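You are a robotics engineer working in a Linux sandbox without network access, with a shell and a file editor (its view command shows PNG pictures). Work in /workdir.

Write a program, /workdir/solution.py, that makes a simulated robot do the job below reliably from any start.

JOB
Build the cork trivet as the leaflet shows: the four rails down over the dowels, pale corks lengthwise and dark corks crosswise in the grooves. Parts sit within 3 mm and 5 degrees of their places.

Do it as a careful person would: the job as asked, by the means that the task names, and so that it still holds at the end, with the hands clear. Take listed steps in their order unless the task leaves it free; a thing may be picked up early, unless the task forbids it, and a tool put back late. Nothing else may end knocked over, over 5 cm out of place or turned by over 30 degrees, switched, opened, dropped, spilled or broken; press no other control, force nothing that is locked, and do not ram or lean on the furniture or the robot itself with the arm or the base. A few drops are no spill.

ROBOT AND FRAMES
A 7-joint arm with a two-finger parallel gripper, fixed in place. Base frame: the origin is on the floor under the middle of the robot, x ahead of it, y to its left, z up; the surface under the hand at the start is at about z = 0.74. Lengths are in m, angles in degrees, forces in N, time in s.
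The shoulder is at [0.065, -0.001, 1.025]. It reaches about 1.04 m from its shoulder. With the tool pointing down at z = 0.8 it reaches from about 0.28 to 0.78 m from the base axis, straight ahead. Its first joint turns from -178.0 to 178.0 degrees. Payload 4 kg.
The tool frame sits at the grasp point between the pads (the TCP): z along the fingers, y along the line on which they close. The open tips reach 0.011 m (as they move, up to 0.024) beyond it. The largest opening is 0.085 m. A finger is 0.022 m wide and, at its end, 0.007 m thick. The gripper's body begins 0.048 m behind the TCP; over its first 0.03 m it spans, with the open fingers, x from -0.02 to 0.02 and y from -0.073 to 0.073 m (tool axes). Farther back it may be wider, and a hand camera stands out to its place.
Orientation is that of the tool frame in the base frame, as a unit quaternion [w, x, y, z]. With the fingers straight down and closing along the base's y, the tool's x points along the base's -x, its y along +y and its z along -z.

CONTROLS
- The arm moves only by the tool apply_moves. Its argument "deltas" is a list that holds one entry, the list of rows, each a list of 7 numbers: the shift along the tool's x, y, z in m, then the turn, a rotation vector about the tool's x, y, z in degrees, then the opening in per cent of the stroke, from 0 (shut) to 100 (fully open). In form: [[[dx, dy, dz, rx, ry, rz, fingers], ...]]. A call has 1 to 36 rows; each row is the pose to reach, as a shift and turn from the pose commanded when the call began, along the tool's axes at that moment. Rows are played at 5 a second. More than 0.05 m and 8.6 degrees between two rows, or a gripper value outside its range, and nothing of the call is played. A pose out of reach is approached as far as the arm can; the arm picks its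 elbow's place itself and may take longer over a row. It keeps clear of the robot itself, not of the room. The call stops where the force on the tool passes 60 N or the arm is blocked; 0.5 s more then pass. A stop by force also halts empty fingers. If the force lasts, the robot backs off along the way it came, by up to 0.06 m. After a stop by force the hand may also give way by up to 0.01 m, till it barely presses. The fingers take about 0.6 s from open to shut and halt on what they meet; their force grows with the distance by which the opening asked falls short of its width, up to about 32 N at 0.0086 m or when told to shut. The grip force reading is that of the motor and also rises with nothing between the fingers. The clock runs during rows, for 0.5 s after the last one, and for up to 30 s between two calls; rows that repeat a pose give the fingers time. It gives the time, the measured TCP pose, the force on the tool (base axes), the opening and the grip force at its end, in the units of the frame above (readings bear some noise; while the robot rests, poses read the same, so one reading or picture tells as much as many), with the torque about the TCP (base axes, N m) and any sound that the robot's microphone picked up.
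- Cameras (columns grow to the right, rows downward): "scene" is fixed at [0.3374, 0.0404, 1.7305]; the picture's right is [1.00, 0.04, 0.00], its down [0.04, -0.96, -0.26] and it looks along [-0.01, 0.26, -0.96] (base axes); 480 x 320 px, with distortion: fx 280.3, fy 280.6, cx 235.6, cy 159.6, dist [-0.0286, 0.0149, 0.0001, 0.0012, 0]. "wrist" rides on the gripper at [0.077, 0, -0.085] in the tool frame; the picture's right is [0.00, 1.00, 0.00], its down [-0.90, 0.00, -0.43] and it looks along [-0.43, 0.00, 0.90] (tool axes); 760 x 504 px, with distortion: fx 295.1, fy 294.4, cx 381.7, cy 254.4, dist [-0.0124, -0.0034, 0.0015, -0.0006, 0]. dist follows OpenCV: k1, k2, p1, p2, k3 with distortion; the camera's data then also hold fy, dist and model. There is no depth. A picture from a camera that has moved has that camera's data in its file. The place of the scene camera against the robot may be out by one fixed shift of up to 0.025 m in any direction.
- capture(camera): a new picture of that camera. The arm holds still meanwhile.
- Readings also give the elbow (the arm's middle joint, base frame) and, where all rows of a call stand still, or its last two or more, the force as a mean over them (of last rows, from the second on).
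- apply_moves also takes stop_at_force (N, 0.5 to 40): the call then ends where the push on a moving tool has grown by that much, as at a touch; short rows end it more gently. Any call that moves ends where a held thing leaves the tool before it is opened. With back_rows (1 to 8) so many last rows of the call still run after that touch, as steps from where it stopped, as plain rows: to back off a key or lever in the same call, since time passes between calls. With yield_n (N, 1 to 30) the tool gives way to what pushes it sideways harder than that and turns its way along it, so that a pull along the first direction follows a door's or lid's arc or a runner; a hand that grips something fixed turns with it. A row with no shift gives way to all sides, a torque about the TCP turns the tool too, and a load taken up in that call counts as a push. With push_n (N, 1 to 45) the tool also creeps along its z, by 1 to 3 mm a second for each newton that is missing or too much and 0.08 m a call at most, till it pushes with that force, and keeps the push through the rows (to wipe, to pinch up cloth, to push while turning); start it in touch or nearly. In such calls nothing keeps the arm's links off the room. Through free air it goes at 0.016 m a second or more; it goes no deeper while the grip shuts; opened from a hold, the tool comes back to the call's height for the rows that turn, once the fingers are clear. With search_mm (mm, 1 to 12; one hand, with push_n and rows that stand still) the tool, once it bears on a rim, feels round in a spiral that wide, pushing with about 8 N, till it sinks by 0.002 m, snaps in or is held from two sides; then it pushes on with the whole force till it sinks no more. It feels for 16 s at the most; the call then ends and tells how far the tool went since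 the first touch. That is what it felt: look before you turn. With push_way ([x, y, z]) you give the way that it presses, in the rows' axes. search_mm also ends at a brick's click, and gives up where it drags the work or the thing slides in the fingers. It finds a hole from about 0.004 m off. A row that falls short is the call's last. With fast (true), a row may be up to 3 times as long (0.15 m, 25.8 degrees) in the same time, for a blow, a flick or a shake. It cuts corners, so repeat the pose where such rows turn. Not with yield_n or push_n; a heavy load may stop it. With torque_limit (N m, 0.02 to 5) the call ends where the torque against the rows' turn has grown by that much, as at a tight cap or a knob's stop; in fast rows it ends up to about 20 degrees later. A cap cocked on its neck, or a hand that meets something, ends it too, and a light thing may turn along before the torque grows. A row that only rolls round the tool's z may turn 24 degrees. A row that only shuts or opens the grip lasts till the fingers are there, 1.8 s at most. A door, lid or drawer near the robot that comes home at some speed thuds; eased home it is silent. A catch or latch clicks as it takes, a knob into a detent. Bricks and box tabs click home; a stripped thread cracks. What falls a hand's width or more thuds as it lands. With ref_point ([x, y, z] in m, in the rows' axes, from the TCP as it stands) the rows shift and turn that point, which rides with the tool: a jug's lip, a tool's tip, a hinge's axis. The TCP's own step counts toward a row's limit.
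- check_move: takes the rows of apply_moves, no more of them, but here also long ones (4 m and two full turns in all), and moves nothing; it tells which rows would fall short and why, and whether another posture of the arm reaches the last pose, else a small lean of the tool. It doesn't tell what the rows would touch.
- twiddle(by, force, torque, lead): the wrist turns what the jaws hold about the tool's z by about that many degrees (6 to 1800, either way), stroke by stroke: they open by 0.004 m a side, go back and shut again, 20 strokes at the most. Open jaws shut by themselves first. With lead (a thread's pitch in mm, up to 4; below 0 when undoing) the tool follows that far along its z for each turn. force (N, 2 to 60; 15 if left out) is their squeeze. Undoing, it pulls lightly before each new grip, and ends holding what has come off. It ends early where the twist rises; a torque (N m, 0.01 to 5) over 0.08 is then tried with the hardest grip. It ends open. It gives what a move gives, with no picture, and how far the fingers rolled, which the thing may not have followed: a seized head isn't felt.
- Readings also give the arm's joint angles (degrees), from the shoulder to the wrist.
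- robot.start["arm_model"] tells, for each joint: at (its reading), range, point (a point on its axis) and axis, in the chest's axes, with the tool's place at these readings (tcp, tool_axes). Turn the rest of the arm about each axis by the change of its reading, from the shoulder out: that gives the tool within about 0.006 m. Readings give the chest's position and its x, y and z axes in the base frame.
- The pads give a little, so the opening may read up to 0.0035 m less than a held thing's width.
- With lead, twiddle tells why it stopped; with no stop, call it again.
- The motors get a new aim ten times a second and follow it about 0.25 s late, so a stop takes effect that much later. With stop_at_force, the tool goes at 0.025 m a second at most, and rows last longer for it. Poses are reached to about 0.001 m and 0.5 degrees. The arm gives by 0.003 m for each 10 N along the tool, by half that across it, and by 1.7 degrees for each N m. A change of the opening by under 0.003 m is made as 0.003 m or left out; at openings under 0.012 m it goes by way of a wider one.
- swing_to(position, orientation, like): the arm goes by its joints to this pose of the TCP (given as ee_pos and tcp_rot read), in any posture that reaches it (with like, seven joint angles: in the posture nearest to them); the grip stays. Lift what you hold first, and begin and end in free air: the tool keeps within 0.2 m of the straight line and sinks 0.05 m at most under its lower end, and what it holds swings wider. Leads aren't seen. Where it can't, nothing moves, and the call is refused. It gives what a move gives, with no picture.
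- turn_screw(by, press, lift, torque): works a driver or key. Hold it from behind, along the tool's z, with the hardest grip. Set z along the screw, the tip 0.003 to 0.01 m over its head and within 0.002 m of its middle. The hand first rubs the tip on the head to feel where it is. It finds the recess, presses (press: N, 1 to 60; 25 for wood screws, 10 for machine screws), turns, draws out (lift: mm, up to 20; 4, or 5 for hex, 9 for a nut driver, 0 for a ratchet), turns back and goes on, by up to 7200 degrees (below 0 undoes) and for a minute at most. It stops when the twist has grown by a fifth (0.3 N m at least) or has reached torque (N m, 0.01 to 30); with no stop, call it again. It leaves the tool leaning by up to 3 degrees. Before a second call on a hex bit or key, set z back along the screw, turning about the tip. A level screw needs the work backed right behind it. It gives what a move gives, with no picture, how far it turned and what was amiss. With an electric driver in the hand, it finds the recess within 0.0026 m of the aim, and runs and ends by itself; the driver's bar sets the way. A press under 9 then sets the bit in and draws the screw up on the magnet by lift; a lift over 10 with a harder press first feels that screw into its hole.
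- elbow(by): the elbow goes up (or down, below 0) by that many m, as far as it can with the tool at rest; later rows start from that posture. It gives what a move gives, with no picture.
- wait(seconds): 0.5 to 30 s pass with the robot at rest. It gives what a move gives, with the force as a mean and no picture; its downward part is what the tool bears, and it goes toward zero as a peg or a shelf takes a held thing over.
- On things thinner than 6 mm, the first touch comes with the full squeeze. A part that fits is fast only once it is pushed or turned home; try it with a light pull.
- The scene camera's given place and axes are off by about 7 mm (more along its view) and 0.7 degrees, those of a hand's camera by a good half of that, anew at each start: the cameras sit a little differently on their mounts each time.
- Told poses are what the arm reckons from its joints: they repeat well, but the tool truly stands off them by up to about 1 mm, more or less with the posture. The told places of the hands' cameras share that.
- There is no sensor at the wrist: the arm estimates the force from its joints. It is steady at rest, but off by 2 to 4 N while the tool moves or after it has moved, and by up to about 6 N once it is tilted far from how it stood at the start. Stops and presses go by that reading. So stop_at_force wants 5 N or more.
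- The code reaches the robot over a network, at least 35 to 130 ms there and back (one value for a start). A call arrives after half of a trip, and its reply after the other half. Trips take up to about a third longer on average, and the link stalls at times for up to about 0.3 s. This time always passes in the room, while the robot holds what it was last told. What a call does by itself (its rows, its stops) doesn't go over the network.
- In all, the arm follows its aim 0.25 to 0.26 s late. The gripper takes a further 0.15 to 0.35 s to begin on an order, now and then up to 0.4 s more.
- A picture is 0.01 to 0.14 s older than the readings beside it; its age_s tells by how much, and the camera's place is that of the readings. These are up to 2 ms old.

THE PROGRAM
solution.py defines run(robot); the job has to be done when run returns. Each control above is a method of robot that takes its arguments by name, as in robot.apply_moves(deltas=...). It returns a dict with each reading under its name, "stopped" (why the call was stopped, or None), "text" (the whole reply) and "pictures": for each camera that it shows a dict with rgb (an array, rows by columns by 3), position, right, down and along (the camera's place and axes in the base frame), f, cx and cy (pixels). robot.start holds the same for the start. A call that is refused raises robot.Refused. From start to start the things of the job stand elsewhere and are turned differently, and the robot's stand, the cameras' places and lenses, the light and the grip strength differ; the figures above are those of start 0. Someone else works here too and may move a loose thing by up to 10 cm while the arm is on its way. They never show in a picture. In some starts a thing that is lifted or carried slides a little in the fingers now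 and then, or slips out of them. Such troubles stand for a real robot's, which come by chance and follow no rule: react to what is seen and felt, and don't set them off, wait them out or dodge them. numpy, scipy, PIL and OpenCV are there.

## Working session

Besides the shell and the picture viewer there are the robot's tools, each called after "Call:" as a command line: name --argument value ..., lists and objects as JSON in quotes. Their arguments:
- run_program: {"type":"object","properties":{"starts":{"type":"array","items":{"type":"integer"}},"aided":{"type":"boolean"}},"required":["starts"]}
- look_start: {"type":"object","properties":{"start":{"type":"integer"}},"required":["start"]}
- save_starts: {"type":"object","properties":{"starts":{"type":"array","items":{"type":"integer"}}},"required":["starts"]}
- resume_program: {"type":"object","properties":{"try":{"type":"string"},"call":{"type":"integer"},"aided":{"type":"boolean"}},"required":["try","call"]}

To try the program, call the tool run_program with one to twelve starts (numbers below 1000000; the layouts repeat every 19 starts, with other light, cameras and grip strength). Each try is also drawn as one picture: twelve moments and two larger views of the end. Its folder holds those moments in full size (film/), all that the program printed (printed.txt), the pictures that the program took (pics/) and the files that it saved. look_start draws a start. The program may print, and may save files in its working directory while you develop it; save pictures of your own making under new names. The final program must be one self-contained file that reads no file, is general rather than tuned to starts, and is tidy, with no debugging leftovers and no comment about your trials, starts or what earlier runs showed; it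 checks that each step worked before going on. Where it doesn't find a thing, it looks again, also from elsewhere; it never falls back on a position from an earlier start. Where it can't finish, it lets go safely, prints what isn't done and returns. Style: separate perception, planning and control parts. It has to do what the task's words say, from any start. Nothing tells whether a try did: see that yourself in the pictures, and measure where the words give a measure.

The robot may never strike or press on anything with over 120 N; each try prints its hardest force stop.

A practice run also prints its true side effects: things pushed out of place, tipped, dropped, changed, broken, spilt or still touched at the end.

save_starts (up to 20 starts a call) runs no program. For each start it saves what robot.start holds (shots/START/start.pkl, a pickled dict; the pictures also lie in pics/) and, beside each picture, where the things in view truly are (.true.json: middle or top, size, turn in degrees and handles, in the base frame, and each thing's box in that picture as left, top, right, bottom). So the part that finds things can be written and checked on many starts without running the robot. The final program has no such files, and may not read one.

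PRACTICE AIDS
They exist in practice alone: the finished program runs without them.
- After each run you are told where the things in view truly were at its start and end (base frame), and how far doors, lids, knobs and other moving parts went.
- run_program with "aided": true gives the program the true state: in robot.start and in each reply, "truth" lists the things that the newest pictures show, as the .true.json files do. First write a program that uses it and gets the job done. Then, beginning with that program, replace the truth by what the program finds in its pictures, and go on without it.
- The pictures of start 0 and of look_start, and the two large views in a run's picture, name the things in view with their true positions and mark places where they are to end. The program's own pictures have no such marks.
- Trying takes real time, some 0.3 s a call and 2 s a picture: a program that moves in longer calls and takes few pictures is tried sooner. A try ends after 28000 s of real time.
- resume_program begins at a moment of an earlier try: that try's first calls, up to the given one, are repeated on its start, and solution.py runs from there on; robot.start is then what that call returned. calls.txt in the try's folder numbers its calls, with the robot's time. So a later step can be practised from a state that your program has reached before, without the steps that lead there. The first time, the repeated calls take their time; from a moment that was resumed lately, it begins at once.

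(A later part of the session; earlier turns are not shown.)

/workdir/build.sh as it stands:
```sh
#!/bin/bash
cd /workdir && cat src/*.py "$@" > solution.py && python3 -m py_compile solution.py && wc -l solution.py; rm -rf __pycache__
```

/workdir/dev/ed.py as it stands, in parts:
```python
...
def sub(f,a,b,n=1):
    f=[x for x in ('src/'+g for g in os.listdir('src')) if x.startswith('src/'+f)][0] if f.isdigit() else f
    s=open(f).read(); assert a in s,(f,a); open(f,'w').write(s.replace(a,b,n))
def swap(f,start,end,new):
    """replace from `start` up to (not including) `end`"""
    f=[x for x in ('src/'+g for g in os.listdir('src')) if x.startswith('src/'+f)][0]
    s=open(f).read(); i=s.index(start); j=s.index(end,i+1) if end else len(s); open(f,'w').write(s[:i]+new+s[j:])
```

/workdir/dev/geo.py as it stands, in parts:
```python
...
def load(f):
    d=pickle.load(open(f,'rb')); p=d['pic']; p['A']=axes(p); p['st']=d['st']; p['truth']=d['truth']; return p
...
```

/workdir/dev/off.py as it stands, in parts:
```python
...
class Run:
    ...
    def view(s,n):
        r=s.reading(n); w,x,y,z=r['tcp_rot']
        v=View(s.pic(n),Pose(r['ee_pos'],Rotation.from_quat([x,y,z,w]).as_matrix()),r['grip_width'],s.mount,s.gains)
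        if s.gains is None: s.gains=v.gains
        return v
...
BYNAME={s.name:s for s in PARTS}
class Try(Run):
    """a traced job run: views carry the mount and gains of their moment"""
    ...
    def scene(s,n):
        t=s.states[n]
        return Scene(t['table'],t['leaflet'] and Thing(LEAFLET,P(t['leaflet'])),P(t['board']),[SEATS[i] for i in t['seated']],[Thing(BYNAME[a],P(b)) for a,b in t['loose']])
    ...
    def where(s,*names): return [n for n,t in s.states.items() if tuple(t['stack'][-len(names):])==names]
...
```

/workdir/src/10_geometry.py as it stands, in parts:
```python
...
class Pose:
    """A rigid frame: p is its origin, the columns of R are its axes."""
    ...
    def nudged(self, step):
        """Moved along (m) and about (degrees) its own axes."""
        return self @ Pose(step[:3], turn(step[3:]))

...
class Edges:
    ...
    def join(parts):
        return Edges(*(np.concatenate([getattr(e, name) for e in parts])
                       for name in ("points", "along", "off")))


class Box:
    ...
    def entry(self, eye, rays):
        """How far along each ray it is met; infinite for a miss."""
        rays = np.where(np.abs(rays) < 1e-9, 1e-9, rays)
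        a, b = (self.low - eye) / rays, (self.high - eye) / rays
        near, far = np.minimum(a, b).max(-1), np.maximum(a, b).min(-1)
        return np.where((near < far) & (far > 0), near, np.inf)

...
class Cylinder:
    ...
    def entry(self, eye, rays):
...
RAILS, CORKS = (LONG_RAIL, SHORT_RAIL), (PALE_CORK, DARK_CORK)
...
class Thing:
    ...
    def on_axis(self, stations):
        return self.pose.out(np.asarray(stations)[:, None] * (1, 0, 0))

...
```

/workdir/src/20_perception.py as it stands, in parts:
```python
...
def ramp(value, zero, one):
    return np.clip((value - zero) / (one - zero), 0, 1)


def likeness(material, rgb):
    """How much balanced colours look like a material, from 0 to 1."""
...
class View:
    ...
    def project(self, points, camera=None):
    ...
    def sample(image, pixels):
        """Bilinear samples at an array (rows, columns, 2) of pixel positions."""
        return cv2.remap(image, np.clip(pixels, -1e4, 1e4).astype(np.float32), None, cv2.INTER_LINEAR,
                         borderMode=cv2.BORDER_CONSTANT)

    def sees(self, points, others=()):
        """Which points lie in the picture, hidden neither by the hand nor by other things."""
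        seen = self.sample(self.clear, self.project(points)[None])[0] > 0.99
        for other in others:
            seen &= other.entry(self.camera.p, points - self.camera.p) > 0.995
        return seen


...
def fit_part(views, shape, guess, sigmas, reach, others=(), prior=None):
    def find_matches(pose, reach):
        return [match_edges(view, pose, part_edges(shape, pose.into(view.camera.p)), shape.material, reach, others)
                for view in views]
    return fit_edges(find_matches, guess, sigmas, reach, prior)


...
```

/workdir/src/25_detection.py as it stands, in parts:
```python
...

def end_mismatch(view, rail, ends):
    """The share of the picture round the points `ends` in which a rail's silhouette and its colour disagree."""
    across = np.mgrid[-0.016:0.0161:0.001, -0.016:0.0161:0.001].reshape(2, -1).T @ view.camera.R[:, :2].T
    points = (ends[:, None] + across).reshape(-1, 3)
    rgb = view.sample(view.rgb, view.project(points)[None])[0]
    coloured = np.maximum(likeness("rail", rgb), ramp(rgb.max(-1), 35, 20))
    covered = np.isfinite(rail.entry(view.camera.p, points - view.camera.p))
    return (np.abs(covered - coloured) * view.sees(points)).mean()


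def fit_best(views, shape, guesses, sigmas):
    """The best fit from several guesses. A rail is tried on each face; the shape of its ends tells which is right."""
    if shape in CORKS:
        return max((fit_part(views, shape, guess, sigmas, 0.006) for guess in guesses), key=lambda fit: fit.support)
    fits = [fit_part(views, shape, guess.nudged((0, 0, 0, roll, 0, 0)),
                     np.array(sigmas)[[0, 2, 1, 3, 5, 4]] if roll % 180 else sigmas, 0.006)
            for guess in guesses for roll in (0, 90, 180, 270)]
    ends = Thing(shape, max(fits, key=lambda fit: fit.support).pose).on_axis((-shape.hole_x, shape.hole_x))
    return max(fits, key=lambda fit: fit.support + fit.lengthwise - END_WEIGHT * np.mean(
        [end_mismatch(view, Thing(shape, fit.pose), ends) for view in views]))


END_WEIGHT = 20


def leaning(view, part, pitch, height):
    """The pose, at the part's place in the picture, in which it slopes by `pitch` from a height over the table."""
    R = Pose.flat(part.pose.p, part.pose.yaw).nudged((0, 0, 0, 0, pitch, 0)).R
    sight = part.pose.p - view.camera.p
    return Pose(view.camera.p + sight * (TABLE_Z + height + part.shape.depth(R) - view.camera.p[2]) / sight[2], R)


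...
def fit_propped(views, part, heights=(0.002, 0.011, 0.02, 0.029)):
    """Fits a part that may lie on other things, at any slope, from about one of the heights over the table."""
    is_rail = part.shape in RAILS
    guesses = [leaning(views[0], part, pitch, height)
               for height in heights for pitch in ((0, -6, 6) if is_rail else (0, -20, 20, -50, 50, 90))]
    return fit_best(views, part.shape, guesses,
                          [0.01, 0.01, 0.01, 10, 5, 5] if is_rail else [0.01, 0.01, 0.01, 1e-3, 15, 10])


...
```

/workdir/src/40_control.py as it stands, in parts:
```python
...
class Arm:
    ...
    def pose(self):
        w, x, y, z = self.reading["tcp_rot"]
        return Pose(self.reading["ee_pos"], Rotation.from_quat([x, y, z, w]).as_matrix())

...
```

```bash
cd /workdir && cat dev/hooks.py dev/exp_drop.py dev/t13.py dev/off.py dev/ed.py dev/tr.sh; ls runs
```

```text
# ---- development hooks
import pickle as _pk, time as _time, traceback as _tb
_T=open('trace.txt','w'); _R=[None]; _depth=[0]
def tr(*a): print('%4d'%(_R[0].n if _R[0] else 0),' '*_depth[0],*a,file=_T,flush=True)
def mm(step): return np.round(np.r_[np.array(step[:3])*1e3,step[3:]],2).tolist()
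class Recorder:
    def __init__(s, robot):
        s._r=robot; s.start=robot.start; s.Refused=robot.Refused; s.log=[]; s.n=0; s.truth=robot.start.get('truth'); _R[0]=s
        s.log.append(('start',{}, {k:v for k,v in robot.start.items() if k!='pictures'})); s.states={}
    def __getattr__(s,name):
        def call(**kw):
            s.n+=1
            try: r=getattr(s._r,name)(**kw)
            except s.Refused as e:
                s.log.append((name,kw,str(e))); tr('REFUSED',name,e); raise
            if r.get('truth'): s.truth=r['truth']
            s.log.append((name,kw,{k:v for k,v in r.items() if k!='pictures'}))
            extra=[l for l in r['text'].split('\n') if not l.startswith(('t:','ee_pos','tcp_rot','ft_','grip_','joint','elbow','chest','taken'))]
            if name=='capture':
                j=getattr(s,'job',None)
                if j: s.states[s.n]=snapshot(j)
                tr('capture')
            elif name!='check_move':
                tr(name,len(kw['deltas'][0]) if 'deltas' in kw else '','t=%.0f'%r['t'],r['ee_pos'],'j',np.round(r['joint angles']).astype(int).tolist(),'g',r['grip_width'],'F',r['ft_force'],*([str(r['stopped'])[:60],extra] if r['stopped'] or extra else []))
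            return r
        return call
    def save(s): _pk.dump(s.log,open('log.pkl','wb')); _pk.dump(s.states,open('states.pkl','wb'))
def snapshot(j):
    P=lambda p: None if p is None else (p.p,p.R)
    return dict(mount=P(j.arm.mount),gains=j.arm.gains,board=P(j.scene.board),seated=[SEATS.index(x) for x in j.scene.seated],table=j.scene.table,
                leaflet=P(j.scene.leaflet.pose) if j.scene.leaflet else None,loose=[(x.shape.name,P(x.pose)) for x in j.scene.loose],
                held=(j.arm.grasp.shape.name,P(j.arm.grasp.hold)) if j.arm.grasp else None,stack=[f.name for f in _tb.extract_stack() if f.name in vars(Job)])
def _wrap(owner,name,show=None,quiet=False):
    f=owner[name] if isinstance(owner,dict) else getattr(owner,name)
    def g(*a,**k):
        t=_time.process_time()
        if not show: tr('>',name)
        _depth[0]+=1; _Q[0]+=quiet
        try: r=f(*a,**k)
        except Trouble as e: tr('!!',name,e); raise
        finally: _depth[0]-=1; _Q[0]-=quiet
        if show and not _Q[0]: tr(name,show(r,*a,**k),'(%.2fs)'%(_time.process_time()-t))
        return r
    owner.__setitem__(name,g) if isinstance(owner,dict) else setattr(owner,name,g)
_Q=[0]
def _fit(r,ref): return 'None' if r is None else '%.2f/%.2f %s'%(r.lengthwise,r.crosswise,mm(ref.step_to(r.pose)))
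def _thing(t): return '%s %s %.0f up%s'%(t.shape.name,np.round(t.pose.p,4).tolist(),t.pose.yaw,np.round(t.pose.R[2],2).tolist())
for _n in list(vars(Job)):
    if not _n.startswith('_') and _n not in('step','run','sight_board','sight_hold','is_done'): _wrap(Job,_n)
_G=globals()
_wrap(_G,'fit_part',lambda r,v,s,g,*a,**k: s.name+' '+_fit(r,g))
_wrap(_G,'fit_board',lambda r,v,g,*a,**k: _fit(r,g))
_wrap(_G,'find_board',lambda r,v,g,*a,**k: _fit(r,g),True)
for _n in('fit_level','fit_propped'): _wrap(_G,_n,lambda r,v,p,*a,**k: '%.2f/%.2f '%(r.lengthwise,r.crosswise)+_thing(Thing(p.shape,r.pose)),True)
_wrap(_G,'find_strays',lambda r,v,t,w,s,*a,**k: s.name+''.join(' | '+_thing(t) for t in r),True)
_wrap(_G,'find_parts',lambda r,*a,**k: ''.join('\n          '+_thing(t) for t in r),True)
_wrap(_G,'find_leaflet',lambda r,*a,**k: r and _thing(r))
_wrap(_G,'calibrate',lambda r,*a,**k: (mm(Pose().step_to(r[0])),r[1].p.round(4).tolist(),round(r[1].yaw,2),r[2]))
_wrap(_G,'plan_grasp',lambda r,*a,**k: r and (r.hand.p.round(4).tolist(),'lean',lean_of(r.hand).round().tolist(),'tw %.0f'%twist_of(r.hand),r.opening,r.final,r.roll_over))
_wrap(_G,'plan_rest',lambda r,*a,**k: r and (r.p.round(4).tolist(),'lean',lean_of(r).round().tolist(),'tw %.0f'%twist_of(r)))
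_wrap(_G,'choose_part',lambda r,*a,**k: r and _thing(r),True)
_wrap(_G,'on_dowels',lambda r,p,s: (r,mm(s.pose.step_to(p))))
_wrap(_G,'fit_held',lambda r,v,s,e: (s.name,r and mm(e.step_to(r))))
_G['is_seated']=(lambda f: lambda v,s,o: (_Q.__setitem__(0,_Q[0]+1),r:=f(v,s,o),_Q.__setitem__(0,_Q[0]-1),r or tr('NOT SEATED',_thing(s)),r)[-1])(is_seated)
_wrap(Arm,'feel',lambda r,*a,**k: 'left %.4f'%r)
def run(robot):
    robot=Recorder(robot)
    try:
        robot.job=Job(robot); exp(robot.job) if 'exp' in _G else robot.job.run()
    finally: robot.save()


def exp(job):
    rng=np.random.default_rng(int(job.arm.robot.start['pictures']['wrist']['rgb'].sum())+SALT)
    orig=Job.assemble; tried=set()
    def assemble(self):
        arm,scene=self.arm,self.scene; k=len(scene.seated)
        if k not in tried and rng.random()<(P_RAIL if k<4 else P_CORK):
            tried.add(k)
            for _ in range(50):
                over=rng.random()<P_BOARD
                p=scene.board.out((rng.uniform(-.12,.12),rng.uniform(-.09,.09),0)) if over else arm.pose.p+np.r_[rng.normal(0,.02,2),0]
                tilt=rng.normal(0,5 if arm.grasp.shape in RAILS else 12),rng.normal(0,15)
                hand=hand_pose((*p[:2],0),bearing(-arm.pose.R[:,0])+rng.uniform(-1,1)*(90 if over else 15),*tilt)
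                skin=np.concatenate([hand_skin(arm.grasp.width),arm.grasp.hold.out(arm.grasp.shape.skin)])
                hand=hand.shifted(UP*(CARRY_LEVEL-hand.out(skin)[:,2].min()))
                if strain(hand)<3 and scene.leaflet_gap(hand.out(skin))>.02: break
            arm.travel(hand,scene); name=arm.grasp.shape.name
            arm.release(MAX_OPENING)
            raise Trouble(f'PROVOKED at {k} call {arm.robot.n}: {name} '+('over board %s'%(scene.board.into(p)[:2]*1e3).round() if over else 'at pick'))
        tried.add(k)
        return orig(self)
    Job.assemble=assemble
    job.run()
SALT,P_RAIL,P_CORK,P_BOARD=0,.6,.35,.7
exec(open('/workdir/dev/off.py').read())
rows=[]
for d in sys.argv[1:]:
    R=Try(d)
    for n in R.where('sight_part'):
        v=R.view(n); sc=R.scene(n); part=min(sc.loose,key=lambda p:np.linalg.norm((p.pose.p-v.tool.p)[:2]))
        if part.shape not in RAILS: continue
        g=leaning(v,part,0,0); s=np.array([0.01, 0.01, 0.001, 0.1, 0.1, 5])
        fs=[fit_part([v],part.shape,g.nudged((0,0,0,roll,0,0)),s[[0,2,1,3,5,4]] if roll%180 else s,0.006) for roll in(0,90,180,270)]
        b=max(fs,key=lambda f:f.support)
        if b.lengthwise<.8: continue
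        ends=Thing(part.shape,b.pose).on_axis((-part.shape.hole_x,part.shape.hole_x))
        m=np.array([end_mismatch(v,Thing(part.shape,f.pose),ends) for f in fs]); S=np.array([f.support for f in fs])
        k=m.argmin(); o=np.sort(m)
        print(d[:3],n,part.shape.name[:5],'mis',k,'%.3f +%.3f'%(o[0],o[1]-o[0]),'sup',S.argmax(),'%.2f %+.2f'%(S[k],S[k]-np.delete(S,k).max()),'z%.1f'%((fs[k].pose.p[2]-.748)*1e3),'<<<' if k!=S.argmax() else '')
"""offline helpers"""
import sys,glob,json,pickle,os
exec(''.join(open(f).read() for f in sorted(glob.glob('/workdir/src/*.py'))))
np.set_printoptions(linewidth=200,suppress=True,precision=3)
def mm(step): return np.round(np.r_[np.array(step[:3])*1e3,step[3:]],2).tolist()
class Run:
    def __init__(s,d,mount=None):
        s.d=d if d.startswith('/') else '/workdir/runs/'+d; s.log=pickle.load(open(s.d+'/log.pkl','rb')); s.mount=mount or Pose(); s.gains=None
        s.caps=[i for i,l in enumerate(s.log) if l[0]=='capture']
        fs=sorted(glob.glob(s.d+'/pics/*.json'),key=lambda f:int(os.path.basename(f).split('_')[0]))
        fs=[f[:-5] for f in fs if not os.path.basename(f).startswith('000') and 'true' not in f]
        s.files=dict(zip(s.caps[::-1],fs[::-1])); s.files[0]=s.d+'/pics/000_wrist'
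    def pic(s,n):
        p=json.load(open(s.files[n]+'.json'))
        for k in('position','right','down','along','dist'): p[k]=np.array(p[k])
        p['rgb']=cv2.imread(s.files[n]+'.png')[:,:,::-1].copy(); return p
    def reading(s,n):
        while not(isinstance(s.log[n][2],dict) and 'ee_pos' in s.log[n][2]): n-=1
        return s.log[n][2]
    def view(s,n):
        r=s.reading(n); w,x,y,z=r['tcp_rot']
        v=View(s.pic(n),Pose(r['ee_pos'],Rotation.from_quat([x,y,z,w]).as_matrix()),r['grip_width'],s.mount,s.gains)
        if s.gains is None: s.gains=v.gains
        return v
def draw(view,fits=(),crop=None,k=1,mask=False,gamma=0.75,things=()):
    im=np.clip((np.clip(view.picture['rgb']*view.gains,0,255)/255.)**gamma*255,0,255).astype(np.uint8)[:,:,::-1].copy()
    if mask: im[view.clear<.5]=(im[view.clear<.5]*.6+np.array([80,0,0])).astype(np.uint8)
    x0,y0=0,0
    if crop: x0,y0,w,h=crop; im=im[y0:y0+h,x0:x0+w]
    im=cv2.resize(im,None,fx=k,fy=k,interpolation=cv2.INTER_CUBIC)
    def dot(q,c,r=1): cv2.circle(im,(int(((q[0]-x0+.5)*k-.5)*16),int(((q[1]-y0+.5)*k-.5)*16)),int(16*r),c,-1,cv2.LINE_AA,4)
    for f in fits:
        for m in f.matches:
            if not len(m.points) or m.view is not view: continue
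            r=m.misses(f.pose)
            for q,p,e in zip(view.project(f.pose.out(m.points)),m.pixels,r):
                dot(q,(0,255,255) if abs(e)<1 else (255,0,255))
                if abs(e)>=1: dot(p,(0,0,255))
    for t in things:
        e=t.shape.outline(t.pose.into(view.camera.p))
        for q in view.project(t.pose.out(e.points)):
            if abs(q).max()<2000: dot(q,(255,255,0))
    return im
def sheet(ims,cols,name='/workdir/v/a.png'):
    h=max(i.shape[0] for i in ims); w=max(i.shape[1] for i in ims)
    ims=[np.pad(i,((0,h-i.shape[0]),(0,w-i.shape[1]),(0,0))) for i in ims]
    while len(ims)%cols: ims.append(ims[0]*0)
    cv2.imwrite(name,np.vstack([np.hstack(ims[i:i+cols]) for i in range(0,len(ims),cols)]))
NAMES={'long frame rail':LONG_RAIL,'short frame rail':SHORT_RAIL,'pale trivet cork':PALE_CORK,'dark trivet cork':DARK_CORK,'trivet board':BOARD}
def truths(R,calls):
    out=[]
    for n in calls:
        for t in R.log[n][2].get('truth',[]):
            if t['name'] in NAMES and not any(o.shape is NAMES[t['name']] and np.linalg.norm(o.pose.p-t['centre'])<.003 for o in out):
                out.append(Thing(NAMES[t['name']],Pose.flat(t['centre'],t['yaw']+(90 if 'cork' in t['name'] else 0))))
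    return out
def versus(p,T):
    c=[t for t in T if t.shape is p.shape]
    if not c: return None
    t=min(c,key=lambda t:np.linalg.norm(t.pose.p-p.pose.p))
    return np.round(np.r_[(p.pose.p-t.pose.p)*1e3,wrap(p.pose.yaw-t.pose.yaw,180)],1).tolist()
def P(x): return None if x is None else Pose(*x)
BYNAME={s.name:s for s in PARTS}
class Try(Run):
    """a traced job run: views carry the mount and gains of their moment"""
    def __init__(s,d):
        super().__init__(d); s.states=pickle.load(open(s.d+'/states.pkl','rb')); last=s.states[max(s.states)]
        s.mount=P(last['mount']); s.gains=last['gains']
    def scene(s,n):
        t=s.states[n]
        return Scene(t['table'],t['leaflet'] and Thing(LEAFLET,P(t['leaflet'])),P(t['board']),[SEATS[i] for i in t['seated']],[Thing(BYNAME[a],P(b)) for a,b in t['loose']])
    def held(s,n):
        h=s.states[n]['held']; return h and Thing(BYNAME[h[0]],s.view(n).tool@P(h[1]))
    def where(s,*names): return [n for n,t in s.states.items() if tuple(t['stack'][-len(names):])==names]
def around(view,point,w,h):
    c=view.project(np.asarray(point)); return (int(np.clip(c[0]-w/2,0,view.width-w)),int(np.clip(c[1]-h/2,0,view.height-h)),w,h)
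import os; os.chdir('/workdir')
def sub(f,a,b,n=1):
    f=[x for x in ('src/'+g for g in os.listdir('src')) if x.startswith('src/'+f)][0] if f.isdigit() else f
    s=open(f).read(); assert a in s,(f,a); open(f,'w').write(s.replace(a,b,n))
def swap(f,start,end,new):
    """replace from `start` up to (not including) `end`"""
    f=[x for x in ('src/'+g for g in os.listdir('src')) if x.startswith('src/'+f)][0]
    s=open(f).read(); i=s.index(start); j=s.index(end,i+1) if end else len(s); open(f,'w').write(s[:i]+new+s[j:])
#!/bin/bash
# tr.sh run from to : compact trace of calls from..to
awk -v a=$2 -v b=$3 '$1 ~ /^[0-9]+$/ {on=($1>=a && $1<=b)} on' /workdir/runs/$1/trace.txt | grep -vE "^ +[0-9]+ +capture|^          [a-z]" | sed -E "s/ +/ /g; s/None \['mean force.*//; s/None \['out of reach.*/OOR/; s/stopped in row ([0-9]+): the force.*/TOUCH\1/; s/\([0-9.]+s\)//; s/np\.(float64|True_|False_)/\1/g; s/apply_moves/mv/; s/, /,/g" | cut -c1-170
002_start1
003_start3
004_start0
004_start3
005_start0
007_start2
008_start1
008_start13
008_start18
008_start5
008_start9
009_start0
010_start0
011_start1
011_start2
011_start3
011_start8
012_start1
013_start2
013_start3
014_start1
015_start1
016_start1
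017_start2
018_start2
019_start3
019_start6
```

```bash
cd /workdir && cat > dev/t14.py <<'EOF'
exec(open('/workdir/dev/off.py').read())
def mis(view, rail, ends, ev):
    across = np.mgrid[-0.016:0.0161:0.001, -0.016:0.0161:0.001].reshape(2, -1).T @ view.camera.R[:, :2].T
    points = (ends[:, None] + across).reshape(-1, 3)
    rgb = view.sample(view.rgb, view.project(points)[None])[0]
    covered = np.isfinite(rail.entry(view.camera.p, points - view.camera.p))
    return (np.abs(covered - ev(rgb)) * view.sees(points)).mean()
def red(rgb): 
    l=np.log(np.maximum(rgb,0)+4); return l[...,0]-l[...,1]
EV={'old':lambda rgb:np.maximum(likeness("rail", rgb), ramp(rgb.max(-1), 35, 20)),
    'mid':lambda rgb:np.maximum(ramp(red(rgb),-0.15,0.05), ramp(rgb.max(-1), 35, 20)),
    'nt':lambda rgb:1-likeness('table',rgb),
    'mid2':lambda rgb:ramp(red(rgb),-0.12,0.0)}
cases=[]
if os.path.exists('/tmp/cases.pkl'): cases=pickle.load(open('/tmp/cases.pkl','rb'))
else:
  for d in sys.argv[1:]:
    R=Try(d)
    for n in R.where('sight_part'):
        v=R.view(n); sc=R.scene(n); part=min(sc.loose,key=lambda p:np.linalg.norm((p.pose.p-v.tool.p)[:2]))
        if part.shape not in RAILS: continue
        g=leaning(v,part,0,0); s=np.array([0.01, 0.01, 0.001, 0.1, 0.1, 5])
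        fs=[fit_part([v],part.shape,g.nudged((0,0,0,roll,0,0)),s[[0,2,1,3,5,4]] if roll%180 else s,0.006) for roll in(0,90,180,270)]
        b=max(fs,key=lambda f:f.support)
        if b.lengthwise<.8: continue
        cases.append((d,n,part.shape.name,[(f.pose.p,f.pose.R,f.support,f.lengthwise) for f in fs]))
  pickle.dump(cases,open('/tmp/cases.pkl','wb'))
RR={}
for d,n,name,fs in cases:
    R=RR.setdefault(d,None) or RR.__setitem__(d,Try(d)) or RR[d]; v=R.view(n); sh=BYNAME[name]
    S=np.array([f[2] for f in fs]); ps=[Pose(f[0],f[1]) for f in fs]
    ends=Thing(sh,ps[S.argmax()]).on_axis((-sh.hole_x,sh.hole_x))
    out=[]
    for k,ev in EV.items():
        m=np.array([mis(v,Thing(sh,p),ends,ev) for p in ps]); o=np.sort(m)
        out.append('%s %d %.3f+%.3f'%(k,m.argmin(),o[0],o[1]-o[0]))
    print(d[:3],n,name[:5],'sup',S.argmax(),'%+.2f'%(np.sort(S)[-1]-np.sort(S)[-2]),' | '.join(out))
EOF
rm -f /tmp/cases.pkl; ls runs/*/states.pkl; python3 dev/t14.py 012_start1 013_start2 013_start3 016_start1 017_start2 018_start2 019_start3 019_start6
```

```text
runs/009_start0/states.pkl
runs/010_start0/states.pkl
runs/011_start1/states.pkl
runs/011_start2/states.pkl
runs/011_start3/states.pkl
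runs/011_start8/states.pkl
runs/012_start1/states.pkl
runs/013_start2/states.pkl
runs/013_start3/states.pkl
runs/014_start1/states.pkl
runs/015_start1/states.pkl
runs/016_start1/states.pkl
runs/017_start2/states.pkl
runs/018_start2/states.pkl
runs/019_start3/states.pkl
runs/019_start6/states.pkl
012 42 long  sup 0 +0.31 old 0 0.045+0.069 | mid 0 0.024+0.050 | nt 0 0.030+0.043 | mid2 0 0.027+0.047
012 78 long  sup 0 +0.29 old 0 0.057+0.070 | mid 0 0.025+0.047 | nt 0 0.034+0.042 | mid2 0 0.032+0.045
012 166 short sup 0 +0.17 old 2 0.103+0.003 | mid 0 0.033+0.044 | nt 0 0.039+0.043 | mid2 0 0.029+0.045
012 177 short sup 0 +0.15 old 0 0.077+0.001 | mid 0 0.027+0.037 | nt 0 0.044+0.039 | mid2 0 0.028+0.038
012 201 short sup 0 +0.12 old 2 0.102+0.006 | mid 0 0.036+0.035 | nt 0 0.042+0.039 | mid2 0 0.034+0.036
013 38 long  sup 0 +0.35 old 0 0.049+0.066 | mid 0 0.030+0.047 | nt 0 0.045+0.044 | mid2 0 0.034+0.045
013 64 long  sup 0 +0.09 old 0 0.054+0.067 | mid 0 0.122+0.021 | nt 0 0.127+0.011 | mid2 0 0.120+0.018
013 83 long  sup 0 +0.37 old 0 0.052+0.067 | mid 0 0.092+0.073 | nt 0 0.113+0.062 | mid2 0 0.094+0.072
013 94 long  sup 0 +0.06 old 0 0.058+0.068 | mid 0 0.032+0.052 | nt 0 0.041+0.046 | mid2 0 0.040+0.050
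013 143 short sup 0 +0.17 old 2 0.082+0.003 | mid 0 0.039+0.031 | nt 0 0.053+0.039 | mid2 0 0.037+0.035
013 154 short sup 0 +0.05 old 0 0.060+0.003 | mid 0 0.029+0.035 | nt 0 0.060+0.041 | mid2 0 0.038+0.039
013 182 short sup 2 +0.29 old 2 0.183+0.045 | mid 2 0.229+0.028 | nt 2 0.221+0.017 | mid2 2 0.207+0.027
013 214 short sup 0 +0.20 old 2 0.079+0.008 | mid 0 0.043+0.023 | nt 0 0.053+0.033 | mid2 0 0.042+0.024
013 236 short sup 2 +0.34 old 2 0.044+0.062 | mid 2 0.031+0.035 | nt 2 0.051+0.027 | mid2 2 0.036+0.035
013 268 short sup 2 +0.32 old 2 0.045+0.061 | mid 2 0.031+0.037 | nt 2 0.047+0.030 | mid2 2 0.034+0.036
013 302 short sup 2 +0.04 old 2 0.058+0.054 | mid 2 0.036+0.034 | nt 2 0.051+0.028 | mid2 2 0.041+0.031
013 337 short sup 2 +0.45 old 2 0.049+0.075 | mid 2 0.029+0.045 | nt 2 0.041+0.036 | mid2 2 0.034+0.040
013 375 short sup 2 +0.15 old 2 0.064+0.055 | mid 2 0.032+0.049 | nt 2 0.040+0.045 | mid2 2 0.032+0.047
013 410 short sup 2 +0.32 old 2 0.047+0.061 | mid 2 0.028+0.039 | nt 2 0.042+0.035 | mid2 2 0.034+0.037
013 72 long  sup 1 +0.01 old 0 0.068+0.053 | mid 0 0.039+0.059 | nt 0 0.053+0.059 | mid2 0 0.038+0.059
013 116 long  sup 0 +0.28 old 0 0.036+0.072 | mid 0 0.040+0.074 | nt 0 0.060+0.064 | mid2 0 0.045+0.073
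013 127 long  sup 0 +0.26 old 0 0.050+0.069 | mid 0 0.036+0.048 | nt 0 0.042+0.041 | mid2 0 0.032+0.047
013 169 long  sup 1 +0.59 old 1 0.042+0.097 | mid 1 0.028+0.100 | nt 1 0.050+0.092 | mid2 1 0.029+0.101
013 203 long  sup 1 +0.50 old 1 0.042+0.093 | mid 1 0.027+0.101 | nt 1 0.047+0.094 | mid2 1 0.027+0.102
013 235 long  sup 1 +0.41 old 1 0.049+0.102 | mid 1 0.024+0.114 | nt 1 0.040+0.105 | mid2 1 0.024+0.114
013 269 long  sup 1 +0.45 old 1 0.057+0.084 | mid 1 0.024+0.093 | nt 1 0.042+0.087 | mid2 1 0.022+0.095
013 303 long  sup 1 +0.45 old 1 0.048+0.087 | mid 1 0.031+0.090 | nt 1 0.048+0.086 | mid2 1 0.031+0.092
016 39 long  sup 0 +0.28 old 0 0.049+0.068 | mid 0 0.021+0.050 | nt 0 0.030+0.043 | mid2 0 0.025+0.047
016 52 long  sup 1 +0.47 old 1 0.060+0.091 | mid 1 0.017+0.101 | nt 1 0.029+0.102 | mid2 1 0.012+0.106
016 65 long  sup 2 +0.15 old 2 0.082+0.020 | mid 2 0.036+0.044 | nt 2 0.054+0.046 | mid2 2 0.035+0.045
016 78 long  sup 3 +0.50 old 3 0.056+0.096 | mid 3 0.021+0.114 | nt 3 0.033+0.109 | mid2 3 0.018+0.117
016 91 long  sup 3 +0.38 old 3 0.061+0.098 | mid 3 0.019+0.115 | nt 3 0.034+0.106 | mid2 3 0.017+0.115
018 63 long  sup 0 +0.29 old 0 0.058+0.068 | mid 0 0.027+0.051 | nt 0 0.035+0.044 | mid2 0 0.032+0.049
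018 76 long  sup 1 +0.57 old 1 0.056+0.093 | mid 1 0.028+0.100 | nt 1 0.042+0.095 | mid2 1 0.028+0.100
018 89 long  sup 0 +0.16 old 0 0.077+0.028 | mid 2 0.038+0.025 | nt 2 0.038+0.035 | mid2 2 0.035+0.030
018 102 long  sup 1 +0.57 old 1 0.073+0.067 | mid 1 0.030+0.084 | nt 1 0.033+0.094 | mid2 1 0.022+0.102
018 115 long  sup 0 +0.30 old 0 0.050+0.069 | mid 0 0.029+0.050 | nt 0 0.039+0.043 | mid2 0 0.032+0.047
018 140 long  sup 3 +0.57 old 3 0.061+0.088 | mid 3 0.024+0.106 | nt 3 0.036+0.106 | mid2 3 0.023+0.109
018 153 long  sup 0 +0.31 old 0 0.051+0.069 | mid 0 0.027+0.051 | nt 0 0.036+0.044 | mid2 0 0.029+0.050
018 166 short sup 0 +0.13 old 0 0.084+0.003 | mid 0 0.038+0.044 | nt 0 0.055+0.048 | mid2 0 0.037+0.045
018 179 short sup 1 +0.44 old 1 0.058+0.090 | mid 1 0.027+0.103 | nt 1 0.037+0.103 | mid2 1 0.026+0.104
018 192 short sup 2 +0.33 old 2 0.046+0.061 | mid 2 0.026+0.036 | nt 2 0.041+0.024 | mid2 2 0.028+0.035
018 205 short sup 1 +0.44 old 1 0.052+0.092 | mid 1 0.026+0.099 | nt 1 0.038+0.095 | mid2 1 0.026+0.100
018 218 short sup 0 +0.16 old 2 0.083+0.003 | mid 0 0.036+0.037 | nt 0 0.054+0.042 | mid2 0 0.035+0.040
018 231 short sup 1 +0.44 old 1 0.054+0.093 | mid 1 0.031+0.097 | nt 1 0.044+0.094 | mid2 1 0.031+0.098
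018 244 short sup 2 +0.32 old 2 0.043+0.061 | mid 2 0.026+0.035 | nt 2 0.040+0.025 | mid2 2 0.027+0.034
019 40 long  sup 0 +0.08 old 0 0.056+0.059 | mid 0 0.047+0.043 | nt 0 0.055+0.041 | mid2 0 0.048+0.042
019 121 long  sup 0 +0.34 old 0 0.040+0.069 | mid 0 0.043+0.076 | nt 0 0.064+0.068 | mid2 0 0.047+0.076
019 132 long  sup 0 +0.30 old 0 0.043+0.073 | mid 0 0.026+0.051 | nt 0 0.038+0.042 | mid2 0 0.028+0.050
019 153 short sup 0 +0.11 old 2 0.079+0.001 | mid 0 0.035+0.035 | nt 0 0.052+0.040 | mid2 0 0.032+0.038
019 164 short sup 0 +0.19 old 0 0.082+0.004 | mid 0 0.049+0.038 | nt 0 0.054+0.040 | mid2 0 0.042+0.039
019 192 short sup 0 +0.11 old 2 0.075+0.001 | mid 0 0.045+0.039 | nt 0 0.063+0.042 | mid2 0 0.042+0.040
019 211 short sup 3 +0.47 old 3 0.046+0.100 | mid 3 0.023+0.107 | nt 3 0.039+0.102 | mid2 3 0.023+0.108
019 222 short sup 0 +0.09 old 0 0.084+0.001 | mid 0 0.040+0.040 | nt 0 0.054+0.046 | mid2 0 0.038+0.042
019 248 short sup 1 +0.51 old 1 0.047+0.103 | mid 1 0.027+0.116 | nt 1 0.040+0.110 | mid2 1 0.025+0.118
019 261 short sup 0 +0.15 old 0 0.072+0.010 | mid 0 0.040+0.041 | nt 0 0.055+0.046 | mid2 0 0.038+0.043
019 38 long  sup 0 +0.22 old 0 0.043+0.069 | mid 0 0.038+0.044 | nt 0 0.051+0.039 | mid2 0 0.041+0.042
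019 67 long  sup 3 +0.29 old 3 0.075+0.074 | mid 3 0.073+0.081 | nt 3 0.085+0.076 | mid2 3 0.063+0.083
019 80 long  sup 3 +0.11 old 0 0.066+0.053 | mid 0 0.045+0.045 | nt 0 0.054+0.044 | mid2 0 0.047+0.045
019 91 long  sup 1 +0.38 old 1 0.076+0.078 | mid 1 0.040+0.098 | nt 1 0.054+0.092 | mid2 1 0.040+0.099
019 104 long  sup 0 +0.26 old 0 0.046+0.070 | mid 0 0.029+0.050 | nt 0 0.039+0.043 | mid2 0 0.030+0.049
019 148 long  sup 0 +0.01 old 0 0.073+0.052 | mid 0 0.041+0.047 | nt 0 0.049+0.042 | mid2 0 0.041+0.045
019 170 short sup 0 +0.08 old 2 0.075+0.002 | mid 0 0.038+0.037 | nt 0 0.054+0.044 | mid2 0 0.037+0.040
019 194 short sup 0 +0.13 old 0 0.079+0.003 | mid 0 0.035+0.045 | nt 0 0.052+0.049 | mid2 0 0.033+0.047
```

```bash
cd /workdir && python3 - <<'EOF'
exec(open('dev/ed.py').read())
swap('25','def end_mismatch','def leaning','''def end_mismatch(view, rail, ends):
    """The share of the picture round the points `ends` in which a rail's silhouette and its colour disagree."""
    across = np.mgrid[-0.016:0.0161:0.001, -0.016:0.0161:0.001].reshape(2, -1).T @ view.camera.R[:, :2].T
    points = (ends[:, None] + across).reshape(-1, 3)
    rgb = view.sample(view.rgb, view.project(points)[None])[0]
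    reddish = ramp(np.log((rgb[:, 0] + 4) / (rgb[:, 1] + 4)), -0.15, 0.05) * (1 - likeness("board", rgb))
    coloured = np.maximum(reddish, ramp(rgb.max(-1), 35, 20))
    covered = np.isfinite(rail.entry(view.camera.p, points - view.camera.p))
    return (np.abs(covered - coloured) * view.sees(points)).mean()


def fit_best(views, shape, guesses, sigmas):
    """The best fit from several guesses. A rail is tried on each face; the shape of its ends tells which is right."""
    if shape in CORKS:
        return max((fit_part(views, shape, guess, sigmas, 0.006) for guess in guesses), key=lambda fit: fit.support)
    fits = [fit_part(views, shape, guess.nudged((0, 0, 0, roll, 0, 0)),
                     np.array(sigmas)[[0, 2, 1, 3, 5, 4]] if roll % 180 else sigmas, 0.006)
            for guess in guesses for roll in (0, 90, 180, 270)]
    ends = Thing(shape, max(fits, key=lambda fit: fit.support).pose).on_axis((-shape.hole_x, shape.hole_x))

    def merit(fit):
        mismatch = np.mean([end_mismatch(view, Thing(shape, fit.pose), ends) for view in views])
        return fit.support + fit.lengthwise - 15 * mismatch
    return max(fits, key=merit)


''')
sub('25','''    return fit_best(views, part.shape, guesses,
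                          [0.01, 0.01, 0.01, 10, 5, 5] if is_rail else [0.01, 0.01, 0.01, 1e-3, 15, 10])''','''    return fit_best(views, part.shape, guesses, [0.01] * 3 + ([10, 5, 5] if is_rail else [1e-3, 15, 10]))''')
EOF
python3 dev/t13.py 012_start1 013_start2 013_start3 018_start2 019_start3 019_start6 | awk '{print}' | sort -k7 | head -24
```

```text
013 214 short mis 0 0.100 +0.002 sup 0 0.93 +0.20 z-0.5 
018 89 long  mis 2 0.086 +0.003 sup 0 0.79 -0.16 z0.5 <<<
012 201 short mis 0 0.119 +0.003 sup 0 0.94 +0.12 z-0.8 
012 166 short mis 0 0.108 +0.009 sup 0 0.98 +0.17 z-1.3 
019 222 short mis 0 0.095 +0.010 sup 0 0.92 +0.09 z-0.8 
019 192 short mis 0 0.096 +0.011 sup 0 0.94 +0.11 z-0.4 
013 143 short mis 0 0.094 +0.016 sup 0 1.00 +0.17 z-0.9 
018 218 short mis 0 0.093 +0.017 sup 0 0.98 +0.16 z-0.3 
019 164 short mis 0 0.092 +0.020 sup 0 0.97 +0.19 z-0.7 
019 153 short mis 0 0.086 +0.020 sup 0 0.98 +0.11 z-0.9 
019 170 short mis 0 0.083 +0.021 sup 0 0.96 +0.08 z-0.7 
018 166 short mis 0 0.098 +0.021 sup 0 0.98 +0.13 z-0.2 
019 261 short mis 0 0.087 +0.021 sup 0 0.98 +0.15 z-0.8 
012 177 short mis 0 0.071 +0.021 sup 0 1.00 +0.15 z-1.2 
013 154 short mis 0 0.069 +0.022 sup 0 0.91 +0.05 z-0.6 
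019 194 short mis 0 0.081 +0.024 sup 0 0.98 +0.13 z-0.5 
013 182 short mis 2 0.180 +0.034 sup 2 0.97 +0.29 z-0.9 
013 302 short mis 2 0.078 +0.038 sup 2 0.70 +0.04 z0.5 
018 244 short mis 2 0.062 +0.041 sup 2 0.98 +0.32 z-0.3 
018 192 short mis 2 0.062 +0.043 sup 2 1.00 +0.33 z-0.6 
013 64 long  mis 0 0.065 +0.045 sup 0 0.80 +0.09 z0.1 
013 268 short mis 2 0.069 +0.045 sup 2 0.97 +0.32 z-0.8 
013 236 short mis 2 0.068 +0.045 sup 2 0.98 +0.34 z-0.7 
013 410 short mis 2 0.068 +0.045 sup 2 0.99 +0.32 z-0.7 
```

```bash
cd /workdir && python3 - <<'EOF'
exec(open('dev/ed.py').read())
sub('25','''* (1 - likeness("board", rgb))''','''* ramp(rgb[:, 1], 160, 130)''')
EOF
python3 dev/t13.py 012_start1 013_start2 013_start3 018_start2 019_start3 019_start6 | sort -k7 | head -14
```

```text
013 64 long  mis 0 0.122 +0.021 sup 0 0.80 +0.09 z0.1 
013 214 short mis 0 0.043 +0.023 sup 0 0.93 +0.20 z-0.5 
018 89 long  mis 2 0.038 +0.025 sup 0 0.79 -0.16 z0.5 <<<
013 182 short mis 2 0.229 +0.028 sup 2 0.97 +0.29 z-0.9 
013 143 short mis 0 0.039 +0.031 sup 0 1.00 +0.17 z-0.9 
013 302 short mis 2 0.036 +0.034 sup 2 0.70 +0.04 z0.5 
013 154 short mis 0 0.029 +0.035 sup 0 0.91 +0.05 z-0.6 
012 201 short mis 0 0.036 +0.035 sup 0 0.94 +0.12 z-0.8 
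019 153 short mis 0 0.035 +0.035 sup 0 0.98 +0.11 z-0.9 
018 244 short mis 2 0.026 +0.035 sup 2 0.98 +0.32 z-0.3 
013 236 short mis 2 0.031 +0.035 sup 2 0.98 +0.34 z-0.7 
018 192 short mis 2 0.026 +0.036 sup 2 1.00 +0.33 z-0.6 
019 170 short mis 0 0.038 +0.037 sup 0 0.96 +0.08 z-0.7 
018 218 short mis 0 0.036 +0.037 sup 0 0.98 +0.16 z-0.3 
```

```bash
cd /workdir && ./build.sh dev/hooks.py
```

```text
1771 solution.py
```

Call:
run_program --starts '[7,9,11,18]' --aided true

```text
start 7: the program ran to its end; ended at 661 s after 366 calls; force stops 0; side effects: none; picture: runs/020_start7/film.png
truly, at the start (base frame, m): trivet board middle [0.458, 0.046, 0.752], turned 3.0 degrees; pale trivet cork middle [0.316, 0.391, 0.756], turned -25.0 degrees; pale trivet cork middle [0.368, 0.369, 0.756], turned -22.0 degrees; pale trivet cork middle [0.421, 0.348, 0.756], turned -19.0 degrees; pale trivet cork middle [0.283, 0.312, 0.756], turned -25.0 degrees; pale trivet cork middle [0.336, 0.291, 0.756], turned -22.0 degrees; pale trivet cork middle [0.389, 0.269, 0.756], turned -19.0 degrees; dark trivet cork middle [0.287, -0.273, 0.756], turned 88.0 degrees; dark trivet cork middle [0.287, -0.33, 0.756], turned 91.0 degrees; dark trivet cork middle [0.288, -0.387, 0.756], turned 94.0 degrees; dark trivet cork middle [0.372, -0.272, 0.756], turned 88.0 degrees; dark trivet cork middle [0.372, -0.329, 0.756], turned 91.0 degrees; dark trivet cork middle [0.373, -0.386, 0.756], turned 94.0 degrees; long frame rail middle [0.27, -0.021, 0.748], turned -88.0 degrees; long frame rail middle [0.316, -0.056, 0.748], turned -85.0 degrees; short frame rail middle [0.453, 0.169, 0.748], turned -5.0 degrees
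truly, at the end (base frame, m): trivet board middle [0.459, 0.045, 0.752], turned 3.0 degrees; pale trivet cork middle [0.456, 0.087, 0.76], turned 93.0 degrees; pale trivet cork middle [0.457, 0.059, 0.76], turned 93.0 degrees; pale trivet cork middle [0.405, 0.001, 0.76], turned -87.0 degrees; pale trivet cork middle [0.402, 0.029, 0.76], turned 93.0 degrees; pale trivet cork middle [0.514, 0.035, 0.76], turned 93.0 degrees; pale trivet cork middle [0.516, 0.007, 0.76], turned -87.0 degrees; dark trivet cork middle [0.526, 0.077, 0.76], turned -177.0 degrees; dark trivet cork middle [0.388, 0.069, 0.76], turned -177.0 degrees; dark trivet cork middle [0.447, 0.017, 0.76], turned -177.0 degrees; dark trivet cork middle [0.499, 0.076, 0.76], turned -177.0 degrees; dark trivet cork middle [0.416, 0.071, 0.76], turned -177.0 degrees; dark trivet cork middle [0.474, 0.018, 0.76], turned -177.0 degrees; long frame rail middle [0.462, -0.021, 0.756], turned 3.0 degrees; long frame rail middle [0.456, 0.111, 0.756], turned 3.0 degrees; short frame rail middle [0.552, 0.05, 0.756], turned 93.0 degrees
Trouble: the fingers met something on the way to the short rail.
The trivet is built.

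start 9: the program ran to its end; ended at 1627 s after 940 calls; force stops 0; side effects: none; picture: runs/020_start9/film.png
truly, at the start (base frame, m): trivet board middle [0.423, 0.019, 0.752], turned 95.0 degrees; pale trivet cork middle [0.406, 0.372, 0.756], turned 7.0 degrees; pale trivet cork middle [0.462, 0.382, 0.756], turned 10.0 degrees; pale trivet cork middle [0.518, 0.392, 0.756], turned 13.0 degrees; pale trivet cork middle [0.421, 0.288, 0.756], turned 7.0 degrees; pale trivet cork middle [0.477, 0.299, 0.756], turned 10.0 degrees; pale trivet cork middle [0.533, 0.309, 0.756], turned 13.0 degrees; dark trivet cork middle [0.419, -0.198, 0.756], turned 79.0 degrees; dark trivet cork middle [0.411, -0.255, 0.756], turned 82.0 degrees; dark trivet cork middle [0.403, -0.311, 0.756], turned 85.0 degrees; dark trivet cork middle [0.503, -0.21, 0.756], turned 79.0 degrees; dark trivet cork middle [0.495, -0.267, 0.756], turned 82.0 degrees; dark trivet cork middle [0.487, -0.323, 0.756], turned 85.0 degrees; long frame rail middle [0.285, 0.029, 0.748], turned -105.0 degrees; long frame rail middle [0.315, 0.294, 0.748], turned -97.0 degrees; short frame rail middle [0.589, 0.132, 0.748], turned -65.0 degrees
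truly, at the end (base frame, m): trivet board middle [0.423, 0.019, 0.752], turned 95.0 degrees; pale trivet cork middle [0.406, 0.372, 0.756], turned 7.0 degrees; pale trivet cork middle [0.462, 0.382, 0.756], turned 10.0 degrees; pale trivet cork middle [0.518, 0.392, 0.756], turned 13.0 degrees; pale trivet cork middle [0.421, 0.288, 0.756], turned 7.0 degrees; dark trivet cork middle [0.419, -0.198, 0.756], turned 79.0 degrees; dark trivet cork middle [0.411, -0.255, 0.756], turned 82.0 degrees; dark trivet cork middle [0.403, -0.311, 0.756], turned 85.0 degrees; dark trivet cork middle [0.503, -0.21, 0.756], turned 79.0 degrees; dark trivet cork middle [0.495, -0.267, 0.756], turned 82.0 degrees; dark trivet cork middle [0.487, -0.323, 0.756], turned 85.0 degrees; long frame rail middle [0.285, 0.029, 0.748], turned -105.0 degrees; long frame rail middle [0.315, 0.294, 0.748], turned -97.0 degrees; short frame rail middle [0.589, 0.132, 0.748], turned -65.0 degrees; short frame rail middle [0.287, -0.201, 0.748], turned 88.0 degrees; blue seconds tray middle [0.47, 0.34, 0.746], turned -80.0 degrees
Trouble: the board was not seen well enough to calibrate the camera.
Trouble: the board was not seen well enough to calibrate the camera.
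Trouble: the board was not seen well enough to calibrate the camera.
Trouble: the board was not seen well enough to calibrate the camera.
Trouble: the board was not seen well enough to calibrate the camera.
Trouble: the board was not seen well enough to calibrate the camera.
Trouble: the board was not seen well enough to calibrate the camera.
Trouble: the board was not seen well enough to calibrate the camera.
Trouble: the board was not seen well enough to calibrate the camera.
Trouble: the board was not seen well enough to calibrate the camera.
Trouble: the board was not seen well enough to calibrate the camera.
Trouble: the board was not seen well enough to calibrate the camera.
Trouble: the board was not seen well enough to calibrate the camera.
Trouble: the board was not seen well enough to calibrate the camera.
Trouble: the board was not seen well enough to calibrate the camera.
Trouble: the board was not seen well enough to calibrate the camera.
Trouble: the board was not seen well enough to calibrate the camera.
Trouble: the board was not seen well enough to calibrate the camera.
Trouble: the board was not seen well enough to calibrate the camera.
Trouble: the board was not seen well enough to calibrate the camera.
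Trouble: the board was not seen well enough to calibrate the camera.
Trouble: the board was not seen well enough to calibrate the camera.
Trouble: the board was not seen well enough to calibrate the camera.
Trouble: the board was not seen well enough to calibrate the camera.
Trouble: the board was not seen well enough to calibrate the camera.
Trouble: the board was not seen well enough to calibrate the camera.
Trouble: the board was not seen well enough to calibrate the camera.
Trouble: the board was not seen well enough to calibrate the camera.
Trouble: the board was not seen well enough to calibrate the camera.
Trouble: the board was not seen well enough to calibrate the camera.
Not done: 2 x long rail, 2 x short rail, 6 x pale cork, 6 x dark cork.

start 11: the program ran to its end; ended at 631 s after 390 calls; force stops 0; side effects: none; picture: runs/020_start11/film.png
truly, at the start (base frame, m): trivet board middle [0.494, 0.389, 0.752], turned -48.0 degrees; pale trivet cork middle [0.202, 0.567, 0.756], turned 34.0 degrees; pale trivet cork middle [0.247, 0.601, 0.756], turned 37.0 degrees; pale trivet cork middle [0.293, 0.636, 0.756], turned 40.0 degrees; pale trivet cork middle [0.253, 0.499, 0.756], turned 34.0 degrees; pale trivet cork middle [0.299, 0.534, 0.756], turned 37.0 degrees; pale trivet cork middle [0.344, 0.568, 0.756], turned 40.0 degrees; dark trivet cork middle [0.682, 0.214, 0.756], turned 124.0 degrees; dark trivet cork middle [0.716, 0.169, 0.756], turned 127.0 degrees; dark trivet cork middle [0.751, 0.124, 0.756], turned 130.0 degrees; dark trivet cork middle [0.749, 0.266, 0.756], turned 124.0 degrees; dark trivet cork middle [0.784, 0.22, 0.756], turned 127.0 degrees; dark trivet cork middle [0.819, 0.175, 0.756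], turned 130.0 degrees; long frame rail middle [0.486, 0.172, 0.748], turned -53.0 degrees; long frame rail middle [0.435, 0.293, 0.748], turned -45.0 degrees; short frame rail middle [0.512, 0.568, 0.748], turned 120.0 degrees
truly, at the end (base frame, m): trivet board middle [0.494, 0.388, 0.752], turned -47.0 degrees; pale trivet cork middle [0.503, 0.398, 0.76], turned 43.0 degrees; pale trivet cork middle [0.446, 0.419, 0.76], turned 42.0 degrees; pale trivet cork middle [0.425, 0.402, 0.76], turned 43.0 degrees; pale trivet cork middle [0.523, 0.417, 0.76], turned 43.0 degrees; pale trivet cork middle [0.521, 0.339, 0.76], turned 43.0 degrees; pale trivet cork middle [0.5, 0.319, 0.76], turned 43.0 degrees; dark trivet cork middle [0.467, 0.459, 0.76], turned -47.0 degrees; dark trivet cork middle [0.486, 0.438, 0.76], turned -47.0 degrees; dark trivet cork middle [0.542, 0.376, 0.76], turned 133.0 degrees; dark trivet cork middle [0.463, 0.38, 0.76], turned -47.0 degrees; dark trivet cork middle [0.482, 0.359, 0.76], turned 133.0 degrees; dark trivet cork middle [0.56, 0.356, 0.76], turned 133.0 degrees; long frame rail middle [0.446, 0.344, 0.756], turned -47.0 degrees; long frame rail middle [0.542, 0.433, 0.756], turned -47.0 degrees; short frame rail middle [0.558, 0.32, 0.756], turned 43.0 degrees
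Trouble: the short rail slipped out of the fingers.
The trivet is built.

start 18: the program ran to its end; ended at 580 s after 357 calls; force stops 0; side effects: none; picture: runs/020_start18/film.png
truly, at the start (base frame, m): trivet board middle [0.445, 0.441, 0.752], turned -45.0 degrees; pale trivet cork middle [0.091, 0.578, 0.756], turned 54.0 degrees; pale trivet cork middle [0.122, 0.626, 0.756], turned 57.0 degrees; pale trivet cork middle [0.153, 0.674, 0.756], turned 60.0 degrees; pale trivet cork middle [0.162, 0.532, 0.756], turned 54.0 degrees; pale trivet cork middle [0.193, 0.579, 0.756], turned 57.0 degrees; pale trivet cork middle [0.224, 0.627, 0.756], turned 60.0 degrees; dark trivet cork middle [0.677, 0.269, 0.756], turned 135.0 degrees; dark trivet cork middle [0.719, 0.231, 0.756], turned 138.0 degrees; dark trivet cork middle [0.762, 0.193, 0.756], turned 141.0 degrees; dark trivet cork middle [0.734, 0.333, 0.756], turned 135.0 degrees; dark trivet cork middle [0.776, 0.294, 0.756], turned 138.0 degrees; dark trivet cork middle [0.819, 0.256, 0.756], turned 141.0 degrees; long frame rail middle [0.328, 0.366, 0.748], turned 148.0 degrees; long frame rail middle [0.578, 0.147, 0.748], turned 164.0 degrees; short frame rail middle [0.377, 0.56, 0.748], turned 48.0 degrees
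truly, at the end (base frame, m): trivet board middle [0.446, 0.442, 0.752], turned -45.0 degrees; pale trivet cork middle [0.397, 0.472, 0.76], turned 45.0 degrees; pale trivet cork middle [0.455, 0.452, 0.76], turned 45.0 degrees; pale trivet cork middle [0.377, 0.453, 0.76], turned 45.0 degrees; pale trivet cork middle [0.455, 0.374, 0.76], turned 44.0 degrees; pale trivet cork middle [0.474, 0.472, 0.76], turned 44.0 degrees; pale trivet cork middle [0.475, 0.394, 0.76], turned 45.0 degrees; dark trivet cork middle [0.416, 0.511, 0.76], turned -46.0 degrees; dark trivet cork middle [0.416, 0.432, 0.76], turned -45.0 degrees; dark trivet cork middle [0.495, 0.433, 0.76], turned -45.0 degrees; dark trivet cork middle [0.436, 0.491, 0.76], turned -45.0 degrees; dark trivet cork middle [0.435, 0.412, 0.76], turned -45.0 degrees; dark trivet cork middle [0.515, 0.413, 0.76], turned 135.0 degrees; long frame rail middle [0.493, 0.489, 0.756], turned -45.0 degrees; long frame rail middle [0.399, 0.395, 0.756], turned -45.0 degrees; short frame rail middle [0.512, 0.376, 0.756], turned 45.0 degrees
The trivet is built.
```

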